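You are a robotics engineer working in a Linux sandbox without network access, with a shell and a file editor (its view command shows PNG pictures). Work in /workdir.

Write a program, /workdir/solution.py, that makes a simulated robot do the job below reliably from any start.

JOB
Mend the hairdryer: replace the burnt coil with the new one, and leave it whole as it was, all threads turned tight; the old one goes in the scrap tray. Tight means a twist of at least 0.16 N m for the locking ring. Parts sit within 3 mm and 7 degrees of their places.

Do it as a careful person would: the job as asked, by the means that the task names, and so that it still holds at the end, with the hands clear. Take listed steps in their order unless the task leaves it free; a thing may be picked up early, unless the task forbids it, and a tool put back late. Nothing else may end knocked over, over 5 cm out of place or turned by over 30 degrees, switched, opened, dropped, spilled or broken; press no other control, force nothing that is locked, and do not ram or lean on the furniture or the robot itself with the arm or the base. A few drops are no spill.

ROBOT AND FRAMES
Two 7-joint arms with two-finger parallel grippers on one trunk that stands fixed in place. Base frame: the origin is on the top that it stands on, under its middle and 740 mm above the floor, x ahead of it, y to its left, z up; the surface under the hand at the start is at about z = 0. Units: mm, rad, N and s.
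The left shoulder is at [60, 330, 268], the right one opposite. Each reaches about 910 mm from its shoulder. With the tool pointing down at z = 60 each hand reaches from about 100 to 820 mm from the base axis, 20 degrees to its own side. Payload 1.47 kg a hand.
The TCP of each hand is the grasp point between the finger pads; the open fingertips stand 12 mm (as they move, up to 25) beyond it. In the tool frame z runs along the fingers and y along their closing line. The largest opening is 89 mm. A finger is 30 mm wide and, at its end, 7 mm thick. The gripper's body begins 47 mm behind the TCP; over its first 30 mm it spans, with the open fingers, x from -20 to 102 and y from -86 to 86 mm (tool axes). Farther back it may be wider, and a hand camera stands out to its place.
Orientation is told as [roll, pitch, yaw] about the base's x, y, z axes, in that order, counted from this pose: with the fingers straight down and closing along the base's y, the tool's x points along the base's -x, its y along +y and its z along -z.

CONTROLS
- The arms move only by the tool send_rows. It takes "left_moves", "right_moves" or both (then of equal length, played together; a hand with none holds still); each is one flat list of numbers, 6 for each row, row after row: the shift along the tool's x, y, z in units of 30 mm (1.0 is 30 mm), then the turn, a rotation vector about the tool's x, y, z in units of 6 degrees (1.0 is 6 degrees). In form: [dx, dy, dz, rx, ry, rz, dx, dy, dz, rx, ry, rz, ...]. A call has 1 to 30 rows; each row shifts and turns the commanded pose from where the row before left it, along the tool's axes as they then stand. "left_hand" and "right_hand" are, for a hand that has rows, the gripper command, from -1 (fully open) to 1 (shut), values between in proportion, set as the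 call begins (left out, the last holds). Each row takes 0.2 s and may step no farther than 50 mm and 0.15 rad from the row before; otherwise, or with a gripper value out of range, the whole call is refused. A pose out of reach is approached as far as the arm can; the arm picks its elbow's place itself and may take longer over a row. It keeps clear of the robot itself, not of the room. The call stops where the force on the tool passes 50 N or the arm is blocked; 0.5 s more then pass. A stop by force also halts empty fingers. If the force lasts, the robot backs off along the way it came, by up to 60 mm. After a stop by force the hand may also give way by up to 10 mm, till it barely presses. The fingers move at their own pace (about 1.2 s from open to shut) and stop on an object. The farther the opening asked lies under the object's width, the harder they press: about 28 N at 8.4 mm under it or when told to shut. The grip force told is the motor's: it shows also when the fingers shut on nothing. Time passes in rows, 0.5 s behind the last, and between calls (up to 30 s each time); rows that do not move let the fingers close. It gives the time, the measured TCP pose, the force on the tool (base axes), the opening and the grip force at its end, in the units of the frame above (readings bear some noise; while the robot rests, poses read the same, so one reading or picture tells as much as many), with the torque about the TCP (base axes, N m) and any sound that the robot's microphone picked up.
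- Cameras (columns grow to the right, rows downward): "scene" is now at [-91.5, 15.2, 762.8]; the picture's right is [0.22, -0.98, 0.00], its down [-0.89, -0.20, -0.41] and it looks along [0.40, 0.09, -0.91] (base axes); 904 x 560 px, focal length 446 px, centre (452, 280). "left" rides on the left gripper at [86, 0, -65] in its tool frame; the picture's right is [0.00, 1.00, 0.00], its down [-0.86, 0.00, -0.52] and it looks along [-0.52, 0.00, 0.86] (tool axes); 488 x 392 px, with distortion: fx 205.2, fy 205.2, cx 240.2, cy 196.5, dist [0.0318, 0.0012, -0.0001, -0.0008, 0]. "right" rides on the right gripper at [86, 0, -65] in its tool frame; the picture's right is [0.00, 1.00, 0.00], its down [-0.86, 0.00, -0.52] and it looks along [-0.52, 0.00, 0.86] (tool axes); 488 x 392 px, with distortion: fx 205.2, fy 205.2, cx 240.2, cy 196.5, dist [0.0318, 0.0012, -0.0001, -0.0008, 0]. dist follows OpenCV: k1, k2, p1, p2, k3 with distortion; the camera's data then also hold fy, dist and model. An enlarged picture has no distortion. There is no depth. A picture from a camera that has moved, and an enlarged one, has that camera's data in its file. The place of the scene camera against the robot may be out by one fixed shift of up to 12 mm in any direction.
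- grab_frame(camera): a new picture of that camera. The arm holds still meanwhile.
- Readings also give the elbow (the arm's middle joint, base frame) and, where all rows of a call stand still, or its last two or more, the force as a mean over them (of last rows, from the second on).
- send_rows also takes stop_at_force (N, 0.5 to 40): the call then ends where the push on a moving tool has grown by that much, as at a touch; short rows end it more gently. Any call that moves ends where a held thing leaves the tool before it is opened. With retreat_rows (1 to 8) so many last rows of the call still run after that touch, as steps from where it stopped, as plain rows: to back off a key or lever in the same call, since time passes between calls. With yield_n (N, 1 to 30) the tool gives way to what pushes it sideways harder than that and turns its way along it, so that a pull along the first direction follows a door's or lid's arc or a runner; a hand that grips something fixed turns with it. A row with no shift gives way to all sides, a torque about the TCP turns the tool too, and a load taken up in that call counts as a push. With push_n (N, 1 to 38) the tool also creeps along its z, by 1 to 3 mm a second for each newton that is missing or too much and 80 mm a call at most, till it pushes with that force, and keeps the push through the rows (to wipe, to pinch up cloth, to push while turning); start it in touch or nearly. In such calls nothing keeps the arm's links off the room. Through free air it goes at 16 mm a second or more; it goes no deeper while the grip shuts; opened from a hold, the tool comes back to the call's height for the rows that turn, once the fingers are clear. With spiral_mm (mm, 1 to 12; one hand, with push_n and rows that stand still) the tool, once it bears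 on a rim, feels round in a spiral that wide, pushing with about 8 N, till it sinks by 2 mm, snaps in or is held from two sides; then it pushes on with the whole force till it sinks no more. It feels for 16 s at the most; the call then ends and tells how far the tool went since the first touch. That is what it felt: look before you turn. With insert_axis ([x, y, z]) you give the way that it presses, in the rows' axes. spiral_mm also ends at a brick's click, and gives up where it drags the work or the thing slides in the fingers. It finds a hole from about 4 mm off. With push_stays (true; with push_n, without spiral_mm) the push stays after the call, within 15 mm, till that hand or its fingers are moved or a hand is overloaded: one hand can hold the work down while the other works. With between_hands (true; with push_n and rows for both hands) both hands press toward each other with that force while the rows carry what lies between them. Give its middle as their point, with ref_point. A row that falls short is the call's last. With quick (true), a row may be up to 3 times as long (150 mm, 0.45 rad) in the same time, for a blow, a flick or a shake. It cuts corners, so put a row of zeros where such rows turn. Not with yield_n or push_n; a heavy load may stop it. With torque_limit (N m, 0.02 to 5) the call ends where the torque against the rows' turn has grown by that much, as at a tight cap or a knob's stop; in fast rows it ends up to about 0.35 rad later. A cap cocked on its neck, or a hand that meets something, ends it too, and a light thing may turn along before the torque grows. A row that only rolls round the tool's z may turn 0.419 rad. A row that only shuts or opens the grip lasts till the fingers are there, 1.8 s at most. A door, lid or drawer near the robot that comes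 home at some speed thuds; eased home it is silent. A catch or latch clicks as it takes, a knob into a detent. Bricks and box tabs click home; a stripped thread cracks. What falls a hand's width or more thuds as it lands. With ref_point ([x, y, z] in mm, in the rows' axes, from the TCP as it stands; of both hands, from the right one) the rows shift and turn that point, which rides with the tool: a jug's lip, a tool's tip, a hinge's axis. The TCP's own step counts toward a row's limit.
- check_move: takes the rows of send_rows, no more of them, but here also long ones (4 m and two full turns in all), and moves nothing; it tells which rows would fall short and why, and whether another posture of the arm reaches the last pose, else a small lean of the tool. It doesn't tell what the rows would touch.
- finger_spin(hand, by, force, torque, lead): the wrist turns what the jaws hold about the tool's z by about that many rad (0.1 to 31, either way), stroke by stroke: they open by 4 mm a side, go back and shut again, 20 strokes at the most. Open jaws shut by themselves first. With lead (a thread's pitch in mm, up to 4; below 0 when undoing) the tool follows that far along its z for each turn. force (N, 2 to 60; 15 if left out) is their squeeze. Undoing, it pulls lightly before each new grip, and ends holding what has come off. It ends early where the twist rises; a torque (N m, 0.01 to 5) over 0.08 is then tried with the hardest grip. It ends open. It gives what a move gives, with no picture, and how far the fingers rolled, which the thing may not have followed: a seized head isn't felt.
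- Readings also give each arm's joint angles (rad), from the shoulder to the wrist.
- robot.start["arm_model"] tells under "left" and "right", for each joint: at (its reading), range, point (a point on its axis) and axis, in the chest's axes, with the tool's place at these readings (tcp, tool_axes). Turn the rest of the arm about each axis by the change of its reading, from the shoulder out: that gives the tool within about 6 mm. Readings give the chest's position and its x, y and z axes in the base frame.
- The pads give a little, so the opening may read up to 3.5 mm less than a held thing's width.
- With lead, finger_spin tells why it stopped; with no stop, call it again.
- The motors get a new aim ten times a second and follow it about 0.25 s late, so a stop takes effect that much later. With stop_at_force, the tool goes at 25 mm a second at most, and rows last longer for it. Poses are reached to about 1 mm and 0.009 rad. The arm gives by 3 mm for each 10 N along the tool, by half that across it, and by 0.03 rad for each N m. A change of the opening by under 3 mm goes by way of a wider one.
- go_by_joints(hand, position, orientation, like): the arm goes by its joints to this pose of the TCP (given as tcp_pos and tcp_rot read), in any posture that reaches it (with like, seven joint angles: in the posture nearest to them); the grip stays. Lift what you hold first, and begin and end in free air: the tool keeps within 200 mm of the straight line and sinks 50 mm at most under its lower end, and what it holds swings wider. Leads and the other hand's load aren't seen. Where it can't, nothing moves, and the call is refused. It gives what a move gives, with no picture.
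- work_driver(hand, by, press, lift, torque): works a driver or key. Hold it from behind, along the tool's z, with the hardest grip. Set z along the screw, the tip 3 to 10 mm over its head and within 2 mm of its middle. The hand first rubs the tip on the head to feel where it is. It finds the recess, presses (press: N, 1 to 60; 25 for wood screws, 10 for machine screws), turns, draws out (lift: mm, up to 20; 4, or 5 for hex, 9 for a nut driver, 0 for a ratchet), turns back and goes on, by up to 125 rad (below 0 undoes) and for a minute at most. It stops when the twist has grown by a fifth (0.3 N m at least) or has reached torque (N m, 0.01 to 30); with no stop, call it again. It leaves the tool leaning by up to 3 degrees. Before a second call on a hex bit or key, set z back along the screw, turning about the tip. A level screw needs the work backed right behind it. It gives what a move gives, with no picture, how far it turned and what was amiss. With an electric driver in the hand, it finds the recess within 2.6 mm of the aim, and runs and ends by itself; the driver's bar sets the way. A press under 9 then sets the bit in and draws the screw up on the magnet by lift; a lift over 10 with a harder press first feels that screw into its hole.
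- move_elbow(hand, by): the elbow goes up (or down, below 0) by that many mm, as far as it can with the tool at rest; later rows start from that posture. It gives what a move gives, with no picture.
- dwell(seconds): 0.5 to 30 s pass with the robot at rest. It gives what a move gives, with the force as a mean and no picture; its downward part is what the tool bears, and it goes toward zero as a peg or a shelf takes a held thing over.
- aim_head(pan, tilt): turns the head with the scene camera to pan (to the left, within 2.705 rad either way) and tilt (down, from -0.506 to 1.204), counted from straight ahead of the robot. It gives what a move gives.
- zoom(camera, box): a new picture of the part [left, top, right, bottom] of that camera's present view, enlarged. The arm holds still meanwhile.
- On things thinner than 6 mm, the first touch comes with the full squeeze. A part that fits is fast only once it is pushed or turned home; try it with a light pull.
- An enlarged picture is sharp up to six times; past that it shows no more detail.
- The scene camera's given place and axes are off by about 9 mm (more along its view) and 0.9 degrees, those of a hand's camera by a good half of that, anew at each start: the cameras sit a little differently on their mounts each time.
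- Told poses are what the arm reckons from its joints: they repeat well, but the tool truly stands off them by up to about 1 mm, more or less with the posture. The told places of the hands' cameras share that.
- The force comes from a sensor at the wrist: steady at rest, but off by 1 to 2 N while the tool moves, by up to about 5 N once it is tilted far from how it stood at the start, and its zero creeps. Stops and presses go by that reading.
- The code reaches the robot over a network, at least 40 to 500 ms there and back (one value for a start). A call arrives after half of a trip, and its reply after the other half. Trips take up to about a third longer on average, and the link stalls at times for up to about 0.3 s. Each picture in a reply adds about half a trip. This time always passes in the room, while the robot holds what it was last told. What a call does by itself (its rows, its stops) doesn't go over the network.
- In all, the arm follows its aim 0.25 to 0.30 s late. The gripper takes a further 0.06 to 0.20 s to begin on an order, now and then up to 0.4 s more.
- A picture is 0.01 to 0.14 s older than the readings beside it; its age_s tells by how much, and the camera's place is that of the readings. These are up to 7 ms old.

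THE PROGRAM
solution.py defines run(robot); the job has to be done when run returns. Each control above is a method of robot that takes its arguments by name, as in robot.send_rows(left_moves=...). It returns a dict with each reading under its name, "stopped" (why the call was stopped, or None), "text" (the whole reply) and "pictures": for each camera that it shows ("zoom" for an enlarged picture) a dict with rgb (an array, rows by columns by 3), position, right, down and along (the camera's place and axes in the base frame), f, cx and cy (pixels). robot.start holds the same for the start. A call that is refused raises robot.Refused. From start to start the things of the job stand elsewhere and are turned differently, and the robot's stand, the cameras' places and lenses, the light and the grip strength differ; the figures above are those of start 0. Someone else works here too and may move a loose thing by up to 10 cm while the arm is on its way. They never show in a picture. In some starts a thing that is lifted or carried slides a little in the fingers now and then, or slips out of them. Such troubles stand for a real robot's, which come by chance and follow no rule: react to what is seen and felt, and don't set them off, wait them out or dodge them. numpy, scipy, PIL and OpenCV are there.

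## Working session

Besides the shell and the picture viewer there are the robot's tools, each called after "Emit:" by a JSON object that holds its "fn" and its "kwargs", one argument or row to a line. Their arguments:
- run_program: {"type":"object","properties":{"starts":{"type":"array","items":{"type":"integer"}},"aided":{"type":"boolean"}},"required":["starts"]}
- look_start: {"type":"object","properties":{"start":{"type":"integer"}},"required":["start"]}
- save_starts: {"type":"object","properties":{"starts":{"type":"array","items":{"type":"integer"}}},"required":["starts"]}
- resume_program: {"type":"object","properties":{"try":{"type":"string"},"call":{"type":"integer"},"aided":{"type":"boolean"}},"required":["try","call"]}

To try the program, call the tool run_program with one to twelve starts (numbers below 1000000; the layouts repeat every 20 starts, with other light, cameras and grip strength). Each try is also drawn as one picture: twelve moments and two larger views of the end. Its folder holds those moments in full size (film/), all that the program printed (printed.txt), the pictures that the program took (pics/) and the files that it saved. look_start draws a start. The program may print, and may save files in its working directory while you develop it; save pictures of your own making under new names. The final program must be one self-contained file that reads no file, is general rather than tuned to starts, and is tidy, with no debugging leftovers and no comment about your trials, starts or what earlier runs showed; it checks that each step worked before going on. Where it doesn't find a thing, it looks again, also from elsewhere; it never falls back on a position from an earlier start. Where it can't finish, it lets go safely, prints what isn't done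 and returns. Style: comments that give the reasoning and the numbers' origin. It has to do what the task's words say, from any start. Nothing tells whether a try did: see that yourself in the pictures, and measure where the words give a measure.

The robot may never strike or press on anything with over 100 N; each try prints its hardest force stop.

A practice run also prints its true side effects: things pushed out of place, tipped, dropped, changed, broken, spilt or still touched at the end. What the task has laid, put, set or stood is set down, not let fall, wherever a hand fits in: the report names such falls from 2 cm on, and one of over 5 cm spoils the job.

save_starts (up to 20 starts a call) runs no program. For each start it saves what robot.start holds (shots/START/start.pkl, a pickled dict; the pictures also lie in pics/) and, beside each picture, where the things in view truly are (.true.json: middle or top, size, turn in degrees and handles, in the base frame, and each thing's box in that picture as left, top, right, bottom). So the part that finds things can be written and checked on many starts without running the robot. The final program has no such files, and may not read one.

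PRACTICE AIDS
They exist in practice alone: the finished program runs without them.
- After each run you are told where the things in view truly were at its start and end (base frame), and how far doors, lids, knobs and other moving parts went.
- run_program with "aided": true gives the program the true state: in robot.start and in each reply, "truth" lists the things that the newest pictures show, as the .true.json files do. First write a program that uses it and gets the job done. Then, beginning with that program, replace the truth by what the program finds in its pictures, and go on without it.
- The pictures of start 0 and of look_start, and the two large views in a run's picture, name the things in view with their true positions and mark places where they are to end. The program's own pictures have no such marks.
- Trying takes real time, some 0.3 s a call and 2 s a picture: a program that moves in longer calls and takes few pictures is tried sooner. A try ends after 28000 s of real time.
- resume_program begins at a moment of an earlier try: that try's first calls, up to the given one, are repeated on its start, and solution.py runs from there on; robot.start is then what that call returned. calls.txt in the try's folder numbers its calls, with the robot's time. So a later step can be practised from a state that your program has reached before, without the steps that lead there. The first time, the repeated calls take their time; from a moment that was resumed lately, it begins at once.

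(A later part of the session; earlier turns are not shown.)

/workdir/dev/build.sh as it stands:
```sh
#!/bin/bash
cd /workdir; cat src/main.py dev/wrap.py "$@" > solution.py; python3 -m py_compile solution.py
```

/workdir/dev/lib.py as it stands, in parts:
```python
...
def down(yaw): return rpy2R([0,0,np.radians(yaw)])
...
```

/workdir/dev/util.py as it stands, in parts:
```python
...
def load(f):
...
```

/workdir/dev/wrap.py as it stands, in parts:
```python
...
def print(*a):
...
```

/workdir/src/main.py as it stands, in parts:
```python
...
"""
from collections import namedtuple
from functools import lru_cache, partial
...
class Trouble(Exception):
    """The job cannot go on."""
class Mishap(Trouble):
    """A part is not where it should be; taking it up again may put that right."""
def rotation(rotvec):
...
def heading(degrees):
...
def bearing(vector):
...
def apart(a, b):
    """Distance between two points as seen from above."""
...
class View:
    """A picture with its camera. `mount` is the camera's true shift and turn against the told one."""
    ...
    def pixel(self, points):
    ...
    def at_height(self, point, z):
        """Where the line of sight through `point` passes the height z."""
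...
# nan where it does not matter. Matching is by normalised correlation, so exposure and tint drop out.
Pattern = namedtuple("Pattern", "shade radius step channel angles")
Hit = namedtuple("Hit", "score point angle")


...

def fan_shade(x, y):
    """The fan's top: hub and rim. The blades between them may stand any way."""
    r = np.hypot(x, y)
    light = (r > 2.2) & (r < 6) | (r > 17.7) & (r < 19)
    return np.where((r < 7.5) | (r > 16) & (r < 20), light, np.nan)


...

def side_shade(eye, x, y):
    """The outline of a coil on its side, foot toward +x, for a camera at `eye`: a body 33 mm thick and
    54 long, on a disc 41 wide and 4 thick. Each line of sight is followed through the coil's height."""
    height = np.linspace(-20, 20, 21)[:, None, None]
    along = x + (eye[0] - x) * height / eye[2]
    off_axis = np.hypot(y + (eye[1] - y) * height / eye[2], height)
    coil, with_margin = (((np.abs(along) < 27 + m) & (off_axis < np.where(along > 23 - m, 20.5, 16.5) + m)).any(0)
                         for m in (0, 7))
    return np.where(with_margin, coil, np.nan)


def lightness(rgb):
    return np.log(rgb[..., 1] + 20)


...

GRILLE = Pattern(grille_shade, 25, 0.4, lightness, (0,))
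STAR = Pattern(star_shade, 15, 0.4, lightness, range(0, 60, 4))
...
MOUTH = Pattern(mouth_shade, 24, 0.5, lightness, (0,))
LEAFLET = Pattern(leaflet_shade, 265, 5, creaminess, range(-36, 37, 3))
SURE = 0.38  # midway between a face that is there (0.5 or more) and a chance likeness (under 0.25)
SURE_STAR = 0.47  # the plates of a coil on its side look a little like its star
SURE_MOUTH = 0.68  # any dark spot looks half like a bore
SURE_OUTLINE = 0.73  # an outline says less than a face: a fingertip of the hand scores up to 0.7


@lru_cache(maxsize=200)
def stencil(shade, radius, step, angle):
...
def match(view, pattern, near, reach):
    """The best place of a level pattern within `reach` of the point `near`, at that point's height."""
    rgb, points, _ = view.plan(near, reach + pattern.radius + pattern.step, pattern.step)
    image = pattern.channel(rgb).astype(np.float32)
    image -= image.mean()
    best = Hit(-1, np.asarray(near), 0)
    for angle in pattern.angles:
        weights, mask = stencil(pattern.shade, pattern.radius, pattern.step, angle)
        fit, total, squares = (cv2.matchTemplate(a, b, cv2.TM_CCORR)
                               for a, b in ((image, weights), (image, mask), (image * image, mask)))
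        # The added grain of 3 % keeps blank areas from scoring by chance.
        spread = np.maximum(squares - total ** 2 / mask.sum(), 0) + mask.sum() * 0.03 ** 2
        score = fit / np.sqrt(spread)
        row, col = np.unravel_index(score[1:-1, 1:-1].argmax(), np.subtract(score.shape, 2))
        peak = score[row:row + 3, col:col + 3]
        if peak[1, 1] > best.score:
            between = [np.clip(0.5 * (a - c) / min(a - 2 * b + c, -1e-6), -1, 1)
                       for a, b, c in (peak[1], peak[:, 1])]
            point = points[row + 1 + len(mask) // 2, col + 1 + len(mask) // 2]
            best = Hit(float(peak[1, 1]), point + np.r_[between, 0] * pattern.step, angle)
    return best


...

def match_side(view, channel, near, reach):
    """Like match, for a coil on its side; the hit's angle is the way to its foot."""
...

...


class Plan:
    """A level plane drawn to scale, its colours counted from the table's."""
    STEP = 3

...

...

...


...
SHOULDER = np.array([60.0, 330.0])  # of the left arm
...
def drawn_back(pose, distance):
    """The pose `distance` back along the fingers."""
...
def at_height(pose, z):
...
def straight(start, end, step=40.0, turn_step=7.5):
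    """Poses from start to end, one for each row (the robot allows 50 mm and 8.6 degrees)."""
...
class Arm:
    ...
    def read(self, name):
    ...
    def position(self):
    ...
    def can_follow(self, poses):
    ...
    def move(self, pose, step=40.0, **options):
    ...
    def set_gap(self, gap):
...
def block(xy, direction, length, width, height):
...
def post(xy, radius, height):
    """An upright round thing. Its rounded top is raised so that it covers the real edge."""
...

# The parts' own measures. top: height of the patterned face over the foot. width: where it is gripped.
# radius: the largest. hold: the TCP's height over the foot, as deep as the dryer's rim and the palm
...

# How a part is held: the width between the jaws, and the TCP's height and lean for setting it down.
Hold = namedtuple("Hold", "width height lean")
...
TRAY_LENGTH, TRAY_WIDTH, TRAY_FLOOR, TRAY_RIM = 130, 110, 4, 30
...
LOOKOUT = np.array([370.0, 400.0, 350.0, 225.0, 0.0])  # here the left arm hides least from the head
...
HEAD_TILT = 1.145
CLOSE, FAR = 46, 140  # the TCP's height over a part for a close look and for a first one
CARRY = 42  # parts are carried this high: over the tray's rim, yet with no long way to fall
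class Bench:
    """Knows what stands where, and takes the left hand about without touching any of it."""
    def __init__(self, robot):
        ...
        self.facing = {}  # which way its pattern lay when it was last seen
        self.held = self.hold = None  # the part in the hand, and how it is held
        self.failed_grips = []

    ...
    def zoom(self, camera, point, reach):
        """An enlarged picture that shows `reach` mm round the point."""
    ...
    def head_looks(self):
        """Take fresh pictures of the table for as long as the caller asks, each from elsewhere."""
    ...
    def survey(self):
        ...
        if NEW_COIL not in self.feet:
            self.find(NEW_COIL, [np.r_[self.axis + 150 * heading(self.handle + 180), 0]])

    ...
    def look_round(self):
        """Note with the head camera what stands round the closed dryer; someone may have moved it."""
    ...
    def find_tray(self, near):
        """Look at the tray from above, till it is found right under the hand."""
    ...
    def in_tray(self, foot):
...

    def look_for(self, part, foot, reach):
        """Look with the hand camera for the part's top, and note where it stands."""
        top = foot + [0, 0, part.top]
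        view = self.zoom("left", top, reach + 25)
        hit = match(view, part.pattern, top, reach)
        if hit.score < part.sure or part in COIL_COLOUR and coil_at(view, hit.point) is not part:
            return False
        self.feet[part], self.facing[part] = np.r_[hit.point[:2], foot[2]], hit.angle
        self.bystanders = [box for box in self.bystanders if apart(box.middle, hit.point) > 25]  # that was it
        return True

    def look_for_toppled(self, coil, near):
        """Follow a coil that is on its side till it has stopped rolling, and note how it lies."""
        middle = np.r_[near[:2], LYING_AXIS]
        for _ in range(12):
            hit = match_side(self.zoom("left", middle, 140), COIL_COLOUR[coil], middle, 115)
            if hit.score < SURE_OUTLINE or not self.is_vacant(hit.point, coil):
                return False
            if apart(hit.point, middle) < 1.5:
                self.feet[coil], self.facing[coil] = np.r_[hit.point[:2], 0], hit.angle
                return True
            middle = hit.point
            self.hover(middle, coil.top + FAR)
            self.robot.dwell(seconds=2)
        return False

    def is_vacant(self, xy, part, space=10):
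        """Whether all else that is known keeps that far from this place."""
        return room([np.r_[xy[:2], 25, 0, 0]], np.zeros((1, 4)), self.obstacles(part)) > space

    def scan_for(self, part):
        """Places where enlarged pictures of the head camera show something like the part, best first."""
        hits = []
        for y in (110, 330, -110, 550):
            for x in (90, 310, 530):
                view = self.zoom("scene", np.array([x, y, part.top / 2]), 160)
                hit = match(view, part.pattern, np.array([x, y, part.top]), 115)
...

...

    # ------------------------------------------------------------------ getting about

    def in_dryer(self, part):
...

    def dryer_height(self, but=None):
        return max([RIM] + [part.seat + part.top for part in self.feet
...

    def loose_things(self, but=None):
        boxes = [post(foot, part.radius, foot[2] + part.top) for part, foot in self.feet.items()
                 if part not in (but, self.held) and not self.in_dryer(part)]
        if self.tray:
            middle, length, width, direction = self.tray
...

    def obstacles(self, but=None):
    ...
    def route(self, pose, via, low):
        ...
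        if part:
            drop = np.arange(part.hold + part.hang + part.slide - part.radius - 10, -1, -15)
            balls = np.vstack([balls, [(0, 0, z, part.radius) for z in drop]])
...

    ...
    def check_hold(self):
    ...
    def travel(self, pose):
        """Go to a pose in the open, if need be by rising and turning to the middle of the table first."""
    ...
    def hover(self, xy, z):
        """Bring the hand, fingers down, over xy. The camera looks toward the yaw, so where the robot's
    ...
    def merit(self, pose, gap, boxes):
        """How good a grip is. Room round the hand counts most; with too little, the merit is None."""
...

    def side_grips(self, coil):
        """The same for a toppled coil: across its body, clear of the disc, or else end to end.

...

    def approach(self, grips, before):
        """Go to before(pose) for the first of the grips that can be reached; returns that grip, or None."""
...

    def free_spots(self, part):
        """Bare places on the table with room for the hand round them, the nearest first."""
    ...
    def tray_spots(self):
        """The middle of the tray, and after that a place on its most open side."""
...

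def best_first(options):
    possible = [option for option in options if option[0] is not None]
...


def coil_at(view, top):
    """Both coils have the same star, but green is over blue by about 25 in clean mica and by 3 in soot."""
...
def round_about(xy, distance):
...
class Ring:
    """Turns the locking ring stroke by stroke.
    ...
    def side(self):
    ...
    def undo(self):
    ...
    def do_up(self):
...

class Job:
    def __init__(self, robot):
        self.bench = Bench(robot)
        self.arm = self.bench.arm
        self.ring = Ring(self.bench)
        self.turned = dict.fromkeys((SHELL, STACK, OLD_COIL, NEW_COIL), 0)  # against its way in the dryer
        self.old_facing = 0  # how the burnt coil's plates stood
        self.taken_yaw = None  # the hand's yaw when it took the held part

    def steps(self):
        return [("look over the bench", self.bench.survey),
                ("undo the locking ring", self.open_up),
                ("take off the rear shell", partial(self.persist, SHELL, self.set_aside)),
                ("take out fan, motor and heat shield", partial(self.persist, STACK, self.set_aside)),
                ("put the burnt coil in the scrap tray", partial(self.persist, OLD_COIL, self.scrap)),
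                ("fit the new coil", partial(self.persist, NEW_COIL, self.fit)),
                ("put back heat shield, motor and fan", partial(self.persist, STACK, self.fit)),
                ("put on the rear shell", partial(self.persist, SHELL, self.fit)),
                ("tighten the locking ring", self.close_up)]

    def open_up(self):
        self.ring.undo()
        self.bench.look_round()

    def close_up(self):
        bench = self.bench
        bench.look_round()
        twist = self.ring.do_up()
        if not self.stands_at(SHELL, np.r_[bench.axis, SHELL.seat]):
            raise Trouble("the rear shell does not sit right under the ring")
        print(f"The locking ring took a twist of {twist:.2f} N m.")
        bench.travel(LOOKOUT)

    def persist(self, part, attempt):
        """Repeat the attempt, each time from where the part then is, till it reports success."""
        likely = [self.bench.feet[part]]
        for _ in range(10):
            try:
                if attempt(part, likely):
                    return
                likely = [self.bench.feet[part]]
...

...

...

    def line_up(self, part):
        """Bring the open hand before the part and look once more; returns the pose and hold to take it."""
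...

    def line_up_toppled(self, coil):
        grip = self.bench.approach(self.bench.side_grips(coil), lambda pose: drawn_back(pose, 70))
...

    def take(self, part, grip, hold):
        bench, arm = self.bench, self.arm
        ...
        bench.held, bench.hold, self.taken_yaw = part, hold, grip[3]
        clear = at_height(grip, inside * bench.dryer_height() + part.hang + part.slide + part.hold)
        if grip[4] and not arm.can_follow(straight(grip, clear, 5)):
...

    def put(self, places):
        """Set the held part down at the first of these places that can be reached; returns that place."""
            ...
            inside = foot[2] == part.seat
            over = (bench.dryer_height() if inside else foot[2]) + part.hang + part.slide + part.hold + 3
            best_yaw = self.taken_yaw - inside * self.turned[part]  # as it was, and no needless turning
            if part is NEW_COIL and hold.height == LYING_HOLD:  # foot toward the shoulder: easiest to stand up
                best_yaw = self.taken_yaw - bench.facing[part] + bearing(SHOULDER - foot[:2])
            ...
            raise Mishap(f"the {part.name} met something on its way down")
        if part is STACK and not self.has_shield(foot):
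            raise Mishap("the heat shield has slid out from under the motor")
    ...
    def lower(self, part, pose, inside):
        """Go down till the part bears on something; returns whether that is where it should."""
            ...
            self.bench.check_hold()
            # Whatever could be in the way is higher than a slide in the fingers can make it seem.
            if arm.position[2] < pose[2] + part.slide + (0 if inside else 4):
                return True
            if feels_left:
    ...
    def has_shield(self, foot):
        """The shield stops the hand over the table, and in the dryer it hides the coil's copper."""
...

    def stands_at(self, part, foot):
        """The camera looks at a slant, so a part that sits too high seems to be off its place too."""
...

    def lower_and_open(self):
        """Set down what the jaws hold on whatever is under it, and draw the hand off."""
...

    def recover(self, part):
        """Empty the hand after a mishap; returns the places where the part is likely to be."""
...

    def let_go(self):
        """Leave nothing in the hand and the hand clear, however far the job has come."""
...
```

View /workdir/pics/m.png

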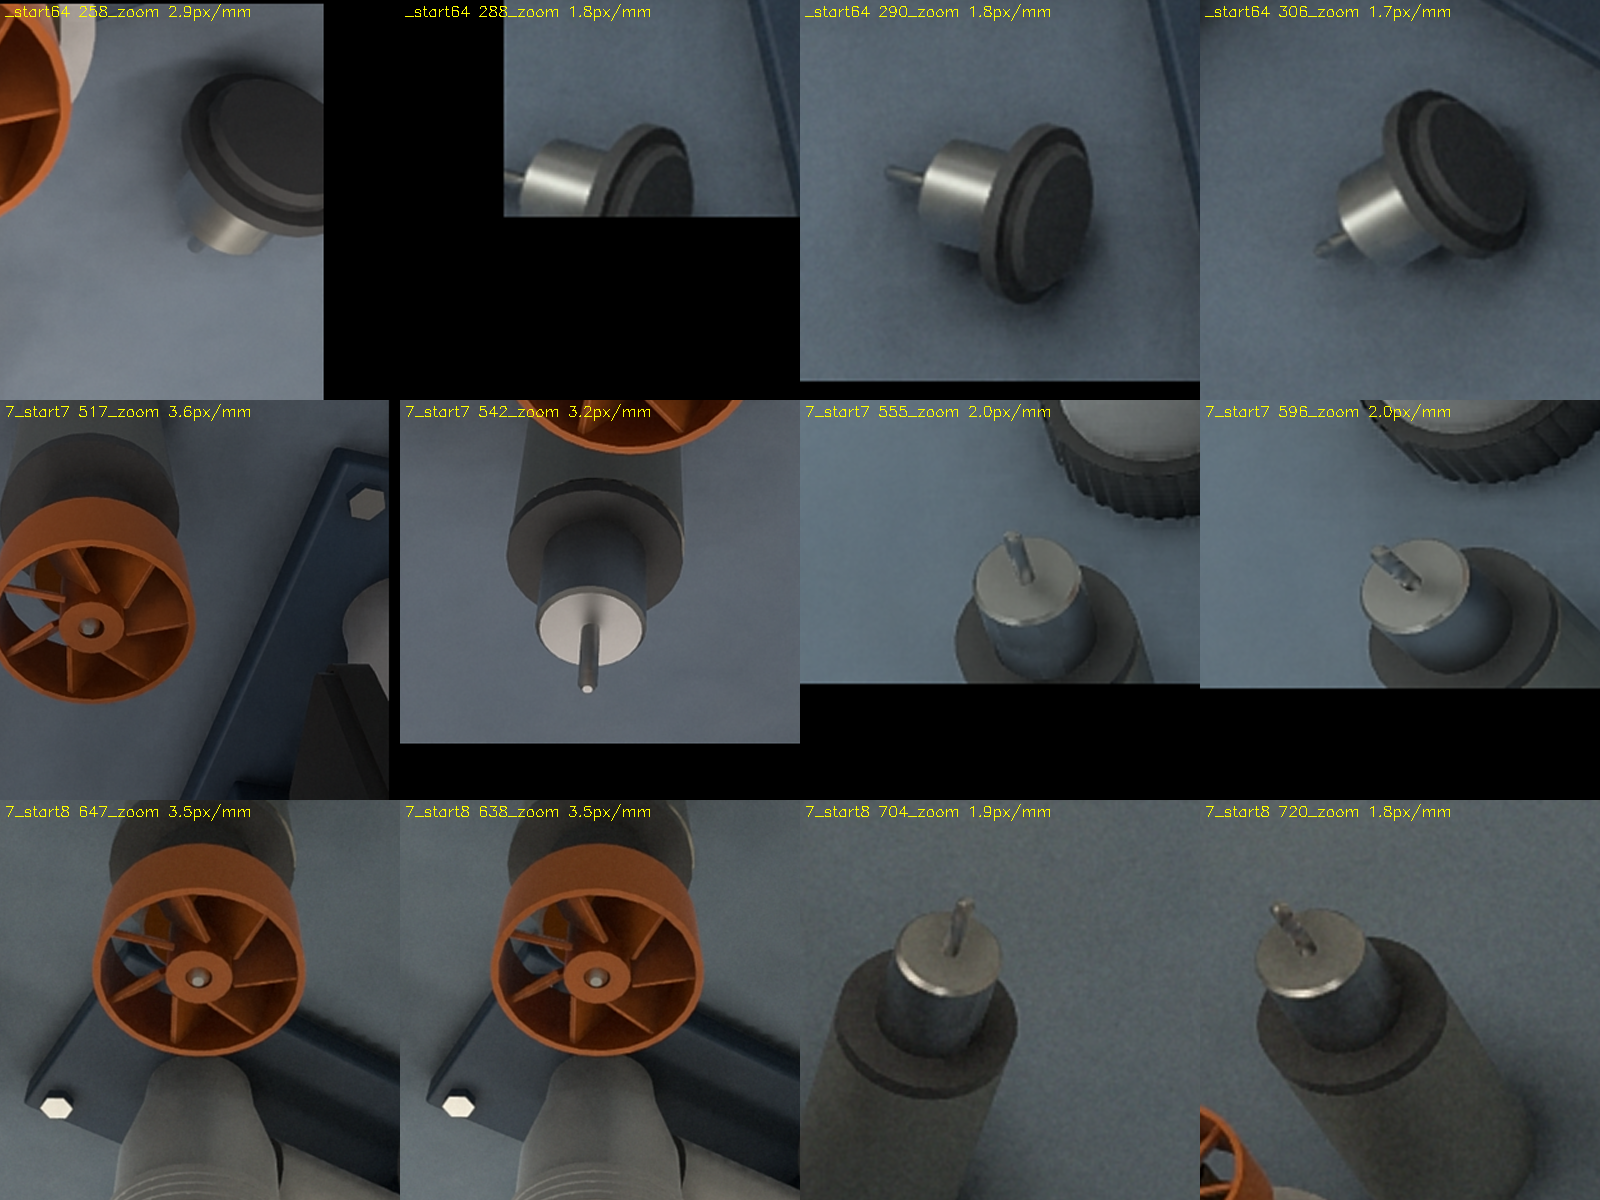

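```bash
cd /workdir && cp src/main.py dev/main_v39.py && python3 - <<'E'
s=open('src/main.py').read()
def rep(a,b):
    global s
    assert s.count(a)==1,a
    s=s.replace(a,b)
i=s.index('def side_shade'); j=s.index('def lightness')
s=s[:i]+'''def solid_shade(solid, eye, x, y):
    """A solid as a camera at `eye` sees it, foot toward +x, with 7 mm of table round it.
    Each line of sight is followed down till it meets one of the sections."""
    c, s = heading(solid.tilt)
    drawn, margin = np.full_like(x, np.nan), np.zeros(x.shape, bool)
    for height in np.arange(-45, 33, 2):
        ahead, aside = x + (eye[0] - x) * height / eye[2], y + (eye[1] - y) * height / eye[2]
        along, off_axis = c * ahead + s * height, np.hypot(aside, c * height - s * ahead)
        for start, end, radius, shade in solid.sections:
            outside = np.maximum(np.abs(along - (start + end) / 2) - (end - start) / 2, off_axis - radius)
            drawn[outside < 0] = shade
            margin |= outside < 7
    return np.where(margin & np.isnan(drawn), solid.table, drawn)


'''+s[j:]
rep('''Hit = namedtuple("Hit", "score point angle")
''','''# What has no telling face is matched as a solid of revolution, its foot tilted up by `tilt`. Its sections
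# are (start, end, radius, shade), counted toward the foot from the point that is to be found.
Solid = namedtuple("Solid", "sections tilt channel table")
Hit = namedtuple("Hit", "score point angle")
''')
rep('''LEAFLET = Pattern(leaflet_shade, 265, 5, creaminess, range(-36, 37, 3))
''','''LEAFLET = Pattern(leaflet_shade, 265, 5, creaminess, range(-36, 37, 3))
MOTOR_UP = Solid(((0, 16, 2, 0.4), (16, 18, 11, 1), (18, 38, 11, 0.2), (38, 42, 20.5, 0)), -90, lightness, 0.5)
MOTOR_SIDE = Solid(((-24, -2, 11, 1), (-2, 2, 20.5, 0), (2, 6, 16.5, 0)), 23, lightness, 0.7)
SHIELD_SIDE = Solid(((-27.5, 27.5, 20.5, 1),), 0, creaminess, 0)
COIL_SIDE = Solid(((-27, 23, 16.5, 1), (23, 27, 20.5, 1)), 0, yellowness, 0)
BURNT_SIDE = COIL_SIDE._replace(channel=blackness)
''')
i=s.index('def match_side'); j=s.index('class Plan')
s=s[:i]+'''def match_solid(view, solid, near, reach):
    """Like match, for a solid; the hit's angle is the way to its foot."""
    def best(near, reach, step, angles):
        eyes = ((view.origin - near) @ rotation([0, 0, np.radians(angle)]) for angle in angles)
        return max((match(view, Pattern(partial(solid_shade, solid, eye), 54, step, solid.channel, (angle,)),
                          near, reach) for eye, angle in zip(eyes, angles)), key=lambda hit: hit.score)

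    if solid.tilt == -90:
        return best(best(best(near, reach, 2, [0]).point, 20, 2, [0]).point, 4, 0.7, [0])
    rough = best(near, reach, 3, np.arange(0, 360, 15))
    return best(rough.point, 8, 1.5, rough.angle + np.r_[-12:13:3, 168:193:3])


'''+s[j:]
open('dev/try.py','w').write(s)
E
cat > dev/e3.py <<'E'
import sys,time; sys.path.insert(0,'dev')
from util import *
exec(open('dev/try.py').read())
def pics(d,after):
    fs=sorted(glob.glob(f'runs/{d}/pics/*.png'),key=lambda f:int(f.split('/')[-1].split('_')[0]))
    return [f for f in fs if int(f.split('/')[-1].split('_')[0])>after]
for d,after,things in (('039_start64',255,[(MOTOR_SIDE,[258,194,19.5]),(SHIELD_SIDE,[334,281,20.5])]),('037_start7',540,[(MOTOR_UP,[349,295,97])]),('037_start8',670,[(MOTOR_UP,[503,223,97])])):
    for solid,P in things:
        P=np.array(P,float)
        for f in pics(d,after):
            v=View(load(f),np.zeros(6)); uv=v.pixel(P)
            if (uv<30).any() or (uv>v.size-30).any(): continue
            t=time.time(); h=match_solid(v,solid,P+[20,-15,0],115)
            print(d,f[-12:],solid.tilt,round(v.origin[2]),f'{h.score:.2f}',(h.point-P)[:2],h.angle,f'{time.time()-t:.1f}s')
E
python3 dev/e3.py
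```

```text
039_start64 258_zoom.png 23 256 0.72 [-4.98 -6.58] 282 0.6s
039_start64 261_zoom.png 23 301 0.85 [-6.   -6.11] 279 0.5s
039_start64 66_scene.png 23 763 0.80 [-3.26  1.72] 279 0.5s
039_start64 268_zoom.png 23 763 0.81 [-3.04  0.93] 279 0.5s
039_start64 270_zoom.png 23 763 0.81 [-3.06  1.06] 279 0.5s
039_start64 271_zoom.png 23 763 0.81 [-3.07  0.99] 279 0.5s
039_start64 281_zoom.png 23 300 0.69 [75.6  43.42] 279 0.5s
039_start64 85_scene.png 23 763 0.82 [-4.3   4.02] 276 0.5s
039_start64 287_zoom.png 23 763 0.79 [-5.    3.04] 273 0.5s
039_start64 289_zoom.png 23 763 0.79 [-5.05  3.1 ] 273 0.5s
039_start64 290_zoom.png 23 763 0.78 [-5.11  2.99] 273 0.5s
039_start64 300_zoom.png 23 301 0.69 [76.06 43.28] 279 0.5s
039_start64 04_scene.png 23 763 0.81 [-2.88 -0.94] 279 0.5s
039_start64 305_zoom.png 23 763 0.81 [-2.89 -1.72] 279 0.5s
039_start64 306_zoom.png 23 763 0.82 [-3.06 -1.83] 279 0.5s
039_start64 309_zoom.png 23 763 0.82 [-2.91 -1.87] 279 0.5s
039_start64 319_zoom.png 23 300 0.69 [75.11 43.29] 279 0.6s
039_start64 322_zoom.png 23 301 0.64 [  9.41 -81.45] 249 0.6s
039_start64 325_zoom.png 23 301 0.57 [  68.23 -104.99] 132 0.6s
039_start64 328_zoom.png 23 301 0.69 [134.73  16.94] 273 0.6s
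039_start64 331_zoom.png 23 301 0.87 [-8.22 -9.86] 279 0.6s
039_start64 334_zoom.png 23 301 0.66 [-10.13  38.23] 225 0.6s
039_start64 337_zoom.png 23 301 0.84 [ -0.93 -10.99] 279 0.6s
039_start64 258_zoom.png 0 256 0.79 [-7.79 -4.17] 93 0.5s
039_start64 261_zoom.png 0 301 0.92 [-7.83 -4.76] 96 0.5s
039_start64 66_scene.png 0 763 0.92 [-2.69  3.92] 96 0.5s
039_start64 268_zoom.png 0 763 0.92 [-2.73  3.5 ] 93 0.5s
039_start64 271_zoom.png 0 763 0.92 [-2.74  3.51] 93 0.5s
039_start64 281_zoom.png 0 300 0.91 [-3.57 -8.6 ] 93 0.5s
039_start64 85_scene.png 0 763 0.91 [-3.35  6.01] 93 0.5s
039_start64 287_zoom.png 0 763 0.93 [-3.43  5.88] 93 0.5s
039_start64 289_zoom.png 0 763 0.93 [-3.49  5.81] 93 0.5s
039_start64 290_zoom.png 0 763 0.92 [-3.44  5.9 ] 93 0.5s
039_start64 296_zoom.png 0 763 0.75 [-3.21  5.69] 96 0.5s
039_start64 300_zoom.png 0 301 0.91 [-3.34 -8.59] 93 0.5s
039_start64 04_scene.png 0 763 0.92 [-2.58  1.  ] 93 0.5s
039_start64 306_zoom.png 0 763 0.93 [-2.78  0.72] 93 0.5s
039_start64 309_zoom.png 0 763 0.93 [-2.77  0.74] 93 0.5s
039_start64 315_zoom.png 0 763 0.93 [-2.85  0.76] 93 0.5s
039_start64 319_zoom.png 0 300 0.91 [-3.99 -8.67] 93 0.5s
039_start64 322_zoom.png 0 301 0.81 [-0.37 -7.99] 93 0.5s
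039_start64 325_zoom.png 0 301 0.87 [-1.3  -7.69] 87 0.5s
039_start64 328_zoom.png 0 301 0.94 [-1.92 -9.03] 93 0.5s
039_start64 334_zoom.png 0 301 0.65 [-6.41 -8.25] 96 0.5s
039_start64 337_zoom.png 0 301 0.76 [62.08 41.8 ] 9 0.4s
037_start7 542_zoom.png -90 255 0.80 [0.77 2.12] 0 0.1s
037_start7 545_zoom.png -90 301 0.78 [0.76 1.52] 0 0.1s
037_start7 49_scene.png -90 763 0.77 [ 1.62 -7.55] 0 0.1s
037_start7 551_zoom.png -90 763 0.77 [ 1.47 -7.68] 0 0.1s
037_start7 554_zoom.png -90 763 0.77 [ 1.57 -7.56] 0 0.1s
037_start7 555_zoom.png -90 763 0.67 [ 1.09 -7.83] 0 0.1s
037_start7 560_zoom.png -90 763 0.62 [ 0.79 -8.51] 0 0.1s
037_start7 564_zoom.png -90 300 0.78 [0.84 2.27] 0 0.1s
037_start7 567_zoom.png -90 301 0.78 [0.88 2.54] 0 0.1s
037_start7 71_scene.png -90 763 0.76 [ 4.68 -7.69] 0 0.1s
037_start7 576_zoom.png -90 763 0.78 [ 4.75 -7.81] 0 0.1s
037_start7 577_zoom.png -90 763 0.80 [ 4.72 -7.99] 0 0.1s
037_start7 582_zoom.png -90 763 0.76 [ 4.73 -7.97] 0 0.1s
037_start7 586_zoom.png -90 302 0.78 [0.68 2.25] 0 0.1s
037_start7 90_scene.png -90 763 0.78 [-1.63 -6.93] 0 0.1s
037_start7 592_zoom.png -90 763 0.78 [-1.65 -6.76] 0 0.1s
037_start7 595_zoom.png -90 763 0.78 [-1.76 -6.83] 0 0.1s
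037_start7 596_zoom.png -90 763 0.73 [-1.95 -6.81] 0 0.1s
037_start7 601_zoom.png -90 763 0.68 [-1.73 -6.93] 0 0.1s
037_start7 602_zoom.png -90 763 0.50 [-2.79 -7.2 ] 0 0.1s
037_start7 605_zoom.png -90 301 0.78 [0.96 2.35] 0 0.1s
037_start7 608_zoom.png -90 301 0.78 [0.56 2.45] 0 0.1s
037_start7 614_zoom.png -90 301 0.84 [-0.62  0.78] 0 0.1s
037_start7 617_zoom.png -90 301 0.80 [ 1.65 -0.37] 0 0.1s
037_start7 623_zoom.png -90 302 0.82 [2.57 5.31] 0 0.1s
037_start7 627_left.png -90 302 0.60 [  40.42 -139.  ] 0 0.1s
037_start8 675_zoom.png -90 301 0.79 [-5.5   7.14] 0 0.1s
037_start8 79_scene.png -90 763 0.79 [ 3.89 16.16] 0 0.1s
037_start8 682_zoom.png -90 763 0.79 [ 4.66 16.04] 0 0.1s
037_start8 685_zoom.png -90 763 0.79 [ 4.6  16.09] 0 0.1s
037_start8 694_zoom.png -90 301 0.66 [-7.89  0.83] 0 0.1s
037_start8 98_scene.png -90 763 0.81 [-3.46 13.81] 0 0.1s
037_start8 701_zoom.png -90 763 0.79 [-2.36 13.88] 0 0.1s
037_start8 703_zoom.png -90 763 0.79 [-2.34 13.89] 0 0.1s
037_start8 704_zoom.png -90 763 0.80 [-2.3  13.86] 0 0.1s
037_start8 713_zoom.png -90 301 0.64 [-8.18  1.06] 0 0.1s
037_start8 17_scene.png -90 763 0.75 [10.42 16.02] 0 0.1s
037_start8 720_zoom.png -90 763 0.78 [11.23 16.03] 0 0.1s
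037_start8 723_zoom.png -90 763 0.78 [11.22 16.08] 0 0.1s
037_start8 732_zoom.png -90 301 0.67 [-7.99  0.62] 0 0.1s
037_start8 735_zoom.png -90 301 0.61 [-10.44   0.57] 0 0.1s
037_start8 750_zoom.png -90 301 0.75 [-8.61  4.42] 0 0.1s
037_start8 751_left.png -90 301 0.76 [-8.43  4.4 ] 0 0.1s
```

```bash
cd /workdir && cp dev/try.py src/main.py && python3 - <<'E'
s=open('src/main.py').read()
def rep(a,b):
    global s
    assert s.count(a)==1,(s.count(a),a)
    s=s.replace(a,b)
def cut(a,b,new):
    global s
    assert s.count(a)==1,(s.count(a),a)
    i=s.index(a); j=s.index(b,i)
    s=s[:i]+new+s[j:]

rep('''Pattern = namedtuple("Pattern", "shade radius step channel angles")''','''Pattern = namedtuple("Pattern", "shade radius step channel angles sure")''')
rep('''"sections tilt channel table")''','''"sections tilt channel table sure")''')
cut('GRILLE = Pattern(','@lru_cache','''# A match is sure midway between the score of a thing that is there and that of a chance likeness.
SURE = 0.38  # for a finely drawn face these are 0.5 or more, and under 0.25
SURE_STAR = 0.47  # the plates of a coil on its side look a little like its star
SURE_ROUND = 0.66  # any dark spot looks half like a bore, and any light one like the motor's top
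SURE_OUTLINE = 0.73  # an outline says less than a face: a fingertip of the hand scores up to 0.7
GRILLE = Pattern(grille_shade, 25, 0.4, lightness, (0,), SURE)
STAR = Pattern(star_shade, 15, 0.4, lightness, range(0, 60, 4), SURE_STAR)
BURNT_STAR = STAR._replace(channel=sootiness)
HUB = Pattern(hub_shade, 20, 0.4, orangeness, (0,), SURE)
MOUTH = Pattern(mouth_shade, 24, 0.5, lightness, (0,), SURE_ROUND)
LEAFLET = Pattern(leaflet_shade, 265, 5, creaminess, range(-36, 37, 3), SURE)
# The motor from its top: shaft, the steel body's face and side, black flange, spigot. Toppled, it lies
# on the edges of body and flange, and is found and gripped at the flange.
MOTOR_TOP = Solid(((0, 16, 2, 0.4), (16, 18, 11, 1), (18, 38, 11, 0.2), (38, 42, 20.5, 0)),
                  -90, lightness, 0.5, SURE_ROUND)
MOTOR_SIDE = Solid(((-24, -2, 11, 1), (-2, 2, 20.5, 0), (2, 6, 16.5, 0)), 23, lightness, 0.7, SURE_OUTLINE)
SHIELD_SIDE = Solid(((-27.5, 27.5, 20.5, 1),), 0, creaminess, 0, SURE_OUTLINE)
COIL_SIDE = Solid(((-27, 23, 16.5, 1), (23, 27, 20.5, 1)), 0, yellowness, 0, SURE_OUTLINE)  # body, disc
BURNT_SIDE = COIL_SIDE._replace(channel=blackness)


''')
rep('def fan_shade','def hub_shade')
rep('''at that point's height."""
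    rgb, points''','''at that point's height."""
    if isinstance(pattern, Solid):
        return match_solid(view, pattern, near, reach)
    rgb, points''')
cut('def match_solid','class Plan','''def match_solid(view, solid, near, reach):
    """Like match; the hit's angle is the way to the foot. How a solid looks depends on where it is,
    so it is drawn anew for the place of a first, rough hit."""
    def best(near, reach, step, angles):
        eyes = ((view.origin - near) @ rotation([0, 0, np.radians(angle)]) for angle in angles)
        drawings = (Pattern(partial(solid_shade, solid, eye), 54, step, solid.channel, (angle,), solid.sure)
                    for eye, angle in zip(eyes, angles))
        return max((match(view, drawing, near, reach) for drawing in drawings), key=lambda hit: hit.score)

    if solid.tilt == -90:
        return best(best(near, reach, 2, [0]).point, 4, 0.7, [0])
    rough = best(near, reach, 3, np.arange(0, 360, 15))
    return best(rough.point, 8, 1.5, rough.angle + np.r_[-12:13:3, 168:193:3])


''')
cut('# The parts\' own measures.','# How a part is held','''# The parts' own measures. face: the look of its top, and top: that face's height over the foot. side: its
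# look when toppled. width: where it is gripped. radius: the largest. hold: the TCP's height over the foot,
# as deep as the dryer and the palm allow. depth: how far below the TCP it may reach if it slides in the
# fingers. seat: the foot's height in the dryer. snag: the least that it stands higher there when it has
# caught on a rim. period: of its symmetry.
Part = namedtuple("Part", "name face top side width radius hold depth seat snag period")
SHELL = Part("rear shell", GRILLE, 78, None, 50, 31, 65, 103, 75, 28, 360)  # the loose ring hangs on it
OLD_COIL = Part("burnt coil", BURNT_STAR, 54, BURNT_SIDE, 33, 21, 57, 78, 45, 21, 60)
NEW_COIL = OLD_COIL._replace(name="new coil", face=STAR, side=COIL_SIDE)
SHIELD = Part("heat shield", MOUTH, 55, SHIELD_SIDE, 41, 21, 53, 75, 49, 22, 360)
MOTOR = Part("motor", MOTOR_TOP, 46, MOTOR_SIDE, 22, 21, 34, 54, 100, 2.5, 360)
FAN = Part("fan", HUB, 15, None, 38, 19, 25, 45, 130, 10, 360)
# These three only rest on one another. They travel as one stack, the jaws on shield and motor at once,
# but a slip can part them.
STACK = SHIELD._replace(name="motor stack", face=HUB, top=96, side=None)
FANLESS = SHIELD._replace(name="shield with the motor", face=MOTOR_TOP, top=97, side=None)
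BLOWER = MOTOR._replace(name="motor with the fan", face=HUB, top=45, side=None, width=41, hold=25)
GROUPS = {STACK: (SHIELD, MOTOR, FAN), FANLESS: (SHIELD, MOTOR), BLOWER: (MOTOR, FAN)}
PALM_ON_STACK = 50.5  # the TCP's height over the stack's foot when the palm rests on the motor's shaft
LYING_AXIS, LYING_HOLD = 19.5, 30  # heights of a toppled part's middle, and of the TCP that grips it

''')
rep('''CLOSE, FAR = 46, 140  # the TCP's height over a part for a close look and for a first one''',
    '''FAR, NEAR, CLOSE = 140, 90, 46  # the TCP's heights over a part for a first look, a second and a last''')
rep('''        self.held = self.hold = None  # the part''','''        self.toppled = set()
        self.held = self.hold = None  # the part''')
rep('''self.find(NEW_COIL, [np.r_''','''self.find([NEW_COIL], [np.r_''')
cut('    def look_for(self','    def is_vacant','''    def look_for(self, part, foot, reach):
        """Look with the hand camera for the part's top, and note where it stands."""
        top = foot + [0, 0, part.top]
        view = self.zoom("left", top, reach + 25 + 20 * isinstance(part.face, Solid))
        hit = match(view, part.face, top, reach)
        if hit.score < part.face.sure or part in (OLD_COIL, NEW_COIL) and coil_at(view, hit.point) is not part:
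            return False
        self.feet[part], self.facing[part] = np.r_[hit.point[:2], foot[2]], hit.angle
        self.toppled.discard(part)
        self.bystanders = [box for box in self.bystanders if apart(box.middle, hit.point) > 25]  # that was it
        return True

    def look_again(self, part):
        """A like face at another height seems to shift and to shrink as the camera comes nearer."""
        foot = self.feet.pop(part)
        return (self.is_vacant(foot, part, 0) and self.hover(foot, part.top + NEAR)
                and self.look_for(part, foot, 5))

    def look_for_toppled(self, part, near):
        """Follow a part that is on its side till it has stopped rolling, and note how it lies."""
        middle = np.r_[near[:2], LYING_AXIS]
        for _ in range(12):
            hit = match(self.zoom("left", middle, 140), part.side, middle, 115)
            if hit.score < part.side.sure or not self.is_vacant(hit.point, part):
                return False
            if apart(hit.point, middle) < 1.5:
                self.feet[part], self.facing[part] = np.r_[hit.point[:2], 0], hit.angle
                self.toppled.add(part)
                self.look_for(part, self.feet[part], 60)  # at a slant, it has much the same outline upright
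                return True
            middle = hit.point
            self.hover(middle, part.top + FAR)
            self.robot.dwell(seconds=2)
        return False

''')
cut('    def scan_for(self','    # ------------------------------------------------------------------ getting about','''    def scan_for(self, parts):
        """Places where enlarged pictures of the head camera show something like these parts, best first."""
        looks = [(part.face, part.top) for part in parts] + [(part.side, LYING_AXIS) for part in parts]
        hits = []
        for y, x in product((110, 330, -110, 550), (90, 310, 530)):
            view = self.zoom("scene", np.array([x, y, parts[0].top / 2]), 160)
            for look, height in looks:
                hit = look and match(view, look, np.array([x, y, height]), 115)
                if hit and self.is_vacant(hit.point, parts[0], 0):
                    hits.append((hit.score / look.sure, *hit.point[:2]))
        # A half hidden part scores low, and the hand camera has the last word anyway.
        return [np.array([x, y, 0]) for likeness, x, y in sorted(hits, reverse=True)[:5] if likeness > 0.65]

    def find(self, parts, likely):
        """Find one of these parts, which all have the same lowest piece, and return it. The hand camera
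        looks from above: at the likely places, else anywhere on the table."""
        def places():
            yield from likely
            for _ in self.head_looks():
                yield from self.scan_for(parts)
            yield from (np.r_[xy, 0] for xy in round_about(likely[-1], 160))

        lost = parts[0] not in self.feet
        for foot in places():
            inside = foot[2] == parts[0].seat
            for part in parts:
                if not self.hover(foot, foot[2] + parts[0].top + (CLOSE if inside else FAR)):
                    break
                if self.look_for(part, foot, 8 if inside else 115) and (inside or not lost or self.look_again(part)):
                    return part
                if part.side and not inside and self.look_for_toppled(part, foot):
                    return part
        raise Trouble(f"the {parts[-1].name} is not to be seen anywhere")

    def parts_of(self, whole):
        """The parts in which it now is, from the bottom up."""
        return sorted((part for part in self.feet if pieces(part)[0] in pieces(whole)), key=lambda p: p.seat)

''')
rep('''    def dryer_height(self''','''    def is_seated(self, part):
        """The camera looks at a slant, so a part that sits too high seems to be off the axis too."""
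        return self.in_dryer(part) and apart(self.feet[part], self.axis) < 4

    def dryer_height(self''')
rep('''        boxes = [post(foot, part.radius, foot[2] + part.top) for part, foot in self.feet.items()
                 if part not in (but, self.held) and not self.in_dryer(part)]
''','''        boxes = [block(foot, self.facing[part], part.top, 2 * part.radius, 2 * part.radius)
                 if part in self.toppled else post(foot, part.radius, foot[2] + part.top)
                 for part, foot in self.feet.items() if part not in (but, self.held) and not self.in_dryer(part)]
''')
rep('''np.arange(part.hold + part.hang + part.slide - part.radius - 10, -1, -15)''','''np.arange(part.depth - part.radius - 10, -1, -15)''')
cut('    def side_grips(self','    def approach','''    def side_grips(self, part):
        """The same for a toppled part: across it, or else end to end.

        Held across, it is upright once the hand has leaned over by 95 degrees (the motor: 113). Wrist and
        camera clear the table from -48 to 35. That is enough: a coil or the shield rocks onto its foot
        from up to 36 degrees off, and the squat motor from 45.
        """
        foot, boxes, footward = self.feet[part], self.obstacles(part), self.facing[part]
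        across = next(2 * radius for _, end, radius, _ in part.side.sections if end > 0)
        to_foot = part.side.sections[-1][1]
        righting = {} if part is OLD_COIL else {(0, 35): -48, (0, 25): -48, (180, -48): 35}  # lean afterward
        options = []
        for turn, lean, shift in product(range(-360, 541, 90), (0, 25, 35, -48), (0, 11, 18)):
            if (turn % 180 == 0) != (shift > 0) or part.side.tilt and not shift:
                continue
            pose = np.r_[foot[:2] - shift * heading(footward), LYING_HOLD, footward + turn, lean]
            hold, bonus = Hold(across if shift else part.top, LYING_HOLD, lean), -abs(lean) / 2
            if (turn % 360, lean) in righting:
                hold, bonus = Hold(across, max(to_foot + shift, 27), righting[turn % 360, lean]), abs(lean)
            options.append((self.merit(pose, hold.width + 16, boxes), bonus - shift / 10, pose, hold))
        return best_first(options)

''')
rep('''def best_first(options):''','''def pieces(part):
    return GROUPS.get(part, (part,))


def starting(sequence):
    """The parts that are made of the first of these pieces, or the first few; the tallest first."""
    return [part for part in (*GROUPS, sequence[0]) if pieces(part) == sequence[:len(pieces(part))]]


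def best_first(options):''')
cut('class Job:','    def line_up(self','''class Job:
    def __init__(self, robot):
        self.bench = Bench(robot)
        self.arm = self.bench.arm
        self.ring = Ring(self.bench)
        self.turned = defaultdict(float)  # each part's turn against its way in the dryer
        self.old_facing = 0  # how the burnt coil's plates stood
        self.taken_yaw = None  # the hand's yaw when it took the held part

    def steps(self):
        return [("look over the bench", self.bench.survey),
                ("undo the locking ring", self.open_up),
                ("take off the rear shell", partial(self.persist, self.set_aside, SHELL)),
                ("take out fan, motor and heat shield", partial(self.persist, self.set_aside, STACK)),
                ("put the burnt coil in the scrap tray", partial(self.persist, self.scrap, OLD_COIL)),
                ("fit the new coil", partial(self.persist, self.fit, NEW_COIL)),
                ("put back heat shield, motor and fan", partial(self.persist, self.fit, STACK)),
                ("put on the rear shell", partial(self.persist, self.fit, SHELL)),
                ("tighten the locking ring", self.close_up)]

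    def open_up(self):
        self.ring.undo()
        self.bench.look_round()

    def close_up(self):
        bench = self.bench
        bench.look_round()
        twist = self.ring.do_up()
        if not (bench.look_for(SHELL, bench.feet[SHELL], 20) and bench.is_seated(SHELL)):
            raise Trouble("the rear shell does not sit right under the ring")
        print(f"The locking ring took a twist of {twist:.2f} N m.")
        bench.travel(LOOKOUT)

    def persist(self, work, whole):
        """Work on, each time from where things were last seen, till nothing is left to do."""
        for _ in range(16):
            try:
                if work(whole):
                    return
            except Mishap as mishap:
                print(f"Once more: {mishap}.")
                self.recover(whole)
        raise Trouble(f"the {whole.name} cannot be brought to its place")

    def set_aside(self, whole):
        bench = self.bench
        for part in reversed(bench.parts_of(whole)):
            if bench.in_dryer(part):
                self.carry(bench.find([part], [bench.feet[part]]), bench.free_spots(part))
                return False
        return True

    def fit(self, whole):
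        bench = self.bench
        base = bench.axis
        for part in bench.parts_of(whole):
            if not bench.is_seated(part):
                self.carry(bench.find([part], [bench.feet[part]]), [np.r_[base, part.seat]])
                return False
            base = bench.feet[part][:2]  # each has some play, and the next has to meet it where it is
        return True

    def scrap(self, coil):
        """The tray may be moved at any time, so only a fresh look at both counts as success."""
        bench = self.bench
        bench.find_tray(bench.tray[0])
        bench.find([coil], [bench.feet[coil]])
        if bench.in_tray(bench.feet[coil]):
            return True
        self.carry(coil, bench.tray_spots())
        return False

    def carry(self, part, places):
        """Take the part from where it was just seen to one of the places, and see that it stands there.
        A slanting grip only serves to get it into the open, where it can be taken from above."""
        bench = self.bench
        upright = part not in bench.toppled
        self.take(part, *(self.line_up(part) if upright else self.line_up_toppled(part)))
        direct = bench.hold.lean == 0 and (upright or part is OLD_COIL)
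        foot = self.put(places if direct else bench.free_spots(part))
        if direct and upright and not bench.look_for(part, foot, 20):
            raise Mishap(f"the {part.name} does not stand as it was put")

''')
rep('from collections import namedtuple','from collections import defaultdict, namedtuple')
cut('    def line_up_toppled','    def take(self','''    def line_up_toppled(self, part):
        grip = self.bench.approach(self.bench.side_grips(part), lambda pose: drawn_back(pose, 70))
        if grip is None:
            raise Trouble(f"the {part.name} lies where the hand cannot take it")
        self.arm.set_gap(grip[1].width + 16)
        return grip

''')
cut('''        clear = at_height(grip, inside * bench''','    def put(self','''        clear = at_height(grip, inside * bench.dryer_height() + part.depth)
        if grip[4] and not arm.can_follow(straight(grip, clear, 5)):
            clear = before  # close to the robot's body, only the way that the hand came is open
        stop = arm.move(clear, step=5, stop_at_force=12)
        bench.check_hold()
        if stop:
            self.lower_and_open()
            raise Mishap(f"the {part.name} caught on its way up")

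''')
rep('''+ part.hang + part.slide + part.hold + 3''','''+ part.depth + 3''')
rep('''if part is NEW_COIL and hold.height == LYING_HOLD:  # foot toward the shoulder: easiest to stand up''','''if part is not OLD_COIL and hold.height == LYING_HOLD:  # foot to the shoulder: easiest to stand up''')
rep('''if part is STACK and not self.has_shield(foot):''','''if part in (STACK, FANLESS) and not self.has_shield(foot):''')
rep('''            # Whatever could be in the way is higher than a slide in the fingers can make it seem.
            if arm.position[2] < pose[2] + part.slide + (0 if inside else 4):
''','''            # It may have slid in the fingers. On the table, whatever could be in the way is 30 high or more.
            if arm.position[2] < pose[2] + (part.snag if inside else max(part.snag, 26)):
''')
cut('    def stands_at','    def lower_and_open','')
cut('    def recover(self','    def let_go','''    def recover(self, whole):
        """After a mishap, find every piece again and empty the hand."""
        bench, arm = self.bench, self.arm
        likely = [np.r_[bench.axis, whole.seat], np.r_[arm.pose[:2], 0]]
        likely += [foot for foot in map(bench.feet.pop, bench.parts_of(whole)) if foot[2] <= TRAY_FLOOR]
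        caught = self.caught()
        missing = tuple(piece for piece in pieces(whole) if piece not in pieces(caught))
        try:
            while missing:
                part = bench.find(starting(missing), likely[missing[0].seat != whole.seat:])
                missing = missing[len(pieces(part)):]
        finally:
            if caught:
                any(bench.hover(spot, caught.top + NEAR) for spot in bench.free_spots(caught))
                bench.feet[caught] = np.r_[arm.pose[:2], 0]
                self.lower_and_open()
        for part in {STACK, FANLESS} & set(bench.feet):
            self.square_up(part)

    def caught(self):
        """The upper piece of the stack that has stayed in the jaws, if any. All else is let down."""
        bench, arm = self.bench, self.arm
        part, bench.held = bench.held, None
        if part and arm.gap > arm.gap_asked + 3:
            if part in GROUPS:
                only_fan = FAN in pieces(part) and arm.gap < FAN.width + 1
                return FAN if only_fan else starting(pieces(part)[1:])[0]
            self.lower_and_open()
        return None

    def square_up(self, part):
        """After a fall the motor may sit cocked in the shield's mouth. With the palm on its shaft, closing
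        the jaws from one side after another works it home; the palm then sinks 3 mm lower."""
        bench, arm = self.bench, self.arm
        foot = np.r_[bench.axis, part.seat] if bench.in_dryer(part) else bench.feet[part]
        for twist in (135, 225, 165, 255, 105, 195) * 2:
            arm.set_gap(part.width + 24)
            grips = bench.grips(part, foot, [Hold(part.width, PALM_ON_STACK, 0)],
                                bearing(foot[:2] - SHOULDER) + twist)
            grip = bench.approach(grips, partial(at_height, z=foot[2] + part.top + CLOSE))
            if grip is None:
                return
            arm.move(drawn_back(grip[0], -4), step=3, stop_at_force=5)
            if not 1.5 < arm.position[2] - grip[0][2] < 12:
                return
            arm.set_gap(part.width - 8)
        arm.set_gap(part.width + 24)

''')
open('src/main.py','w').write(s)
E
grep -n "hang\|\.slide\|\.pattern\|COIL_COLOUR\|stands_at\|match_side\|part\.sure" src/main.py; python3 -m py_compile src/main.py
```

```text
330:    change = end - start
331:    count = int(np.ceil(max(np.linalg.norm(change[:3]) / step, np.hypot(*change[3:]) / turn_step, 1e-6)))
332:    return [start + change * k / count for k in range(1, count + 1)]
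338:    change = polar[1] - polar[0]
339:    length = np.linalg.norm([change[0], np.radians(change[1]) * max(polar[0][0], polar[1][0]), change[2]])
340:    count = int(np.ceil(max(length / 36, np.hypot(*change[3:]) / 7.5, 1e-6) / pace))
341:    steps = [polar[0] + change * k / count for k in range(1, count + 1)]
469:SHELL = Part("rear shell", GRILLE, 78, None, 50, 31, 65, 103, 75, 28, 360)  # the loose ring hangs on it
585:        height: seen from opposite sides the mount's error changes sign, and its size gives the range."""
```

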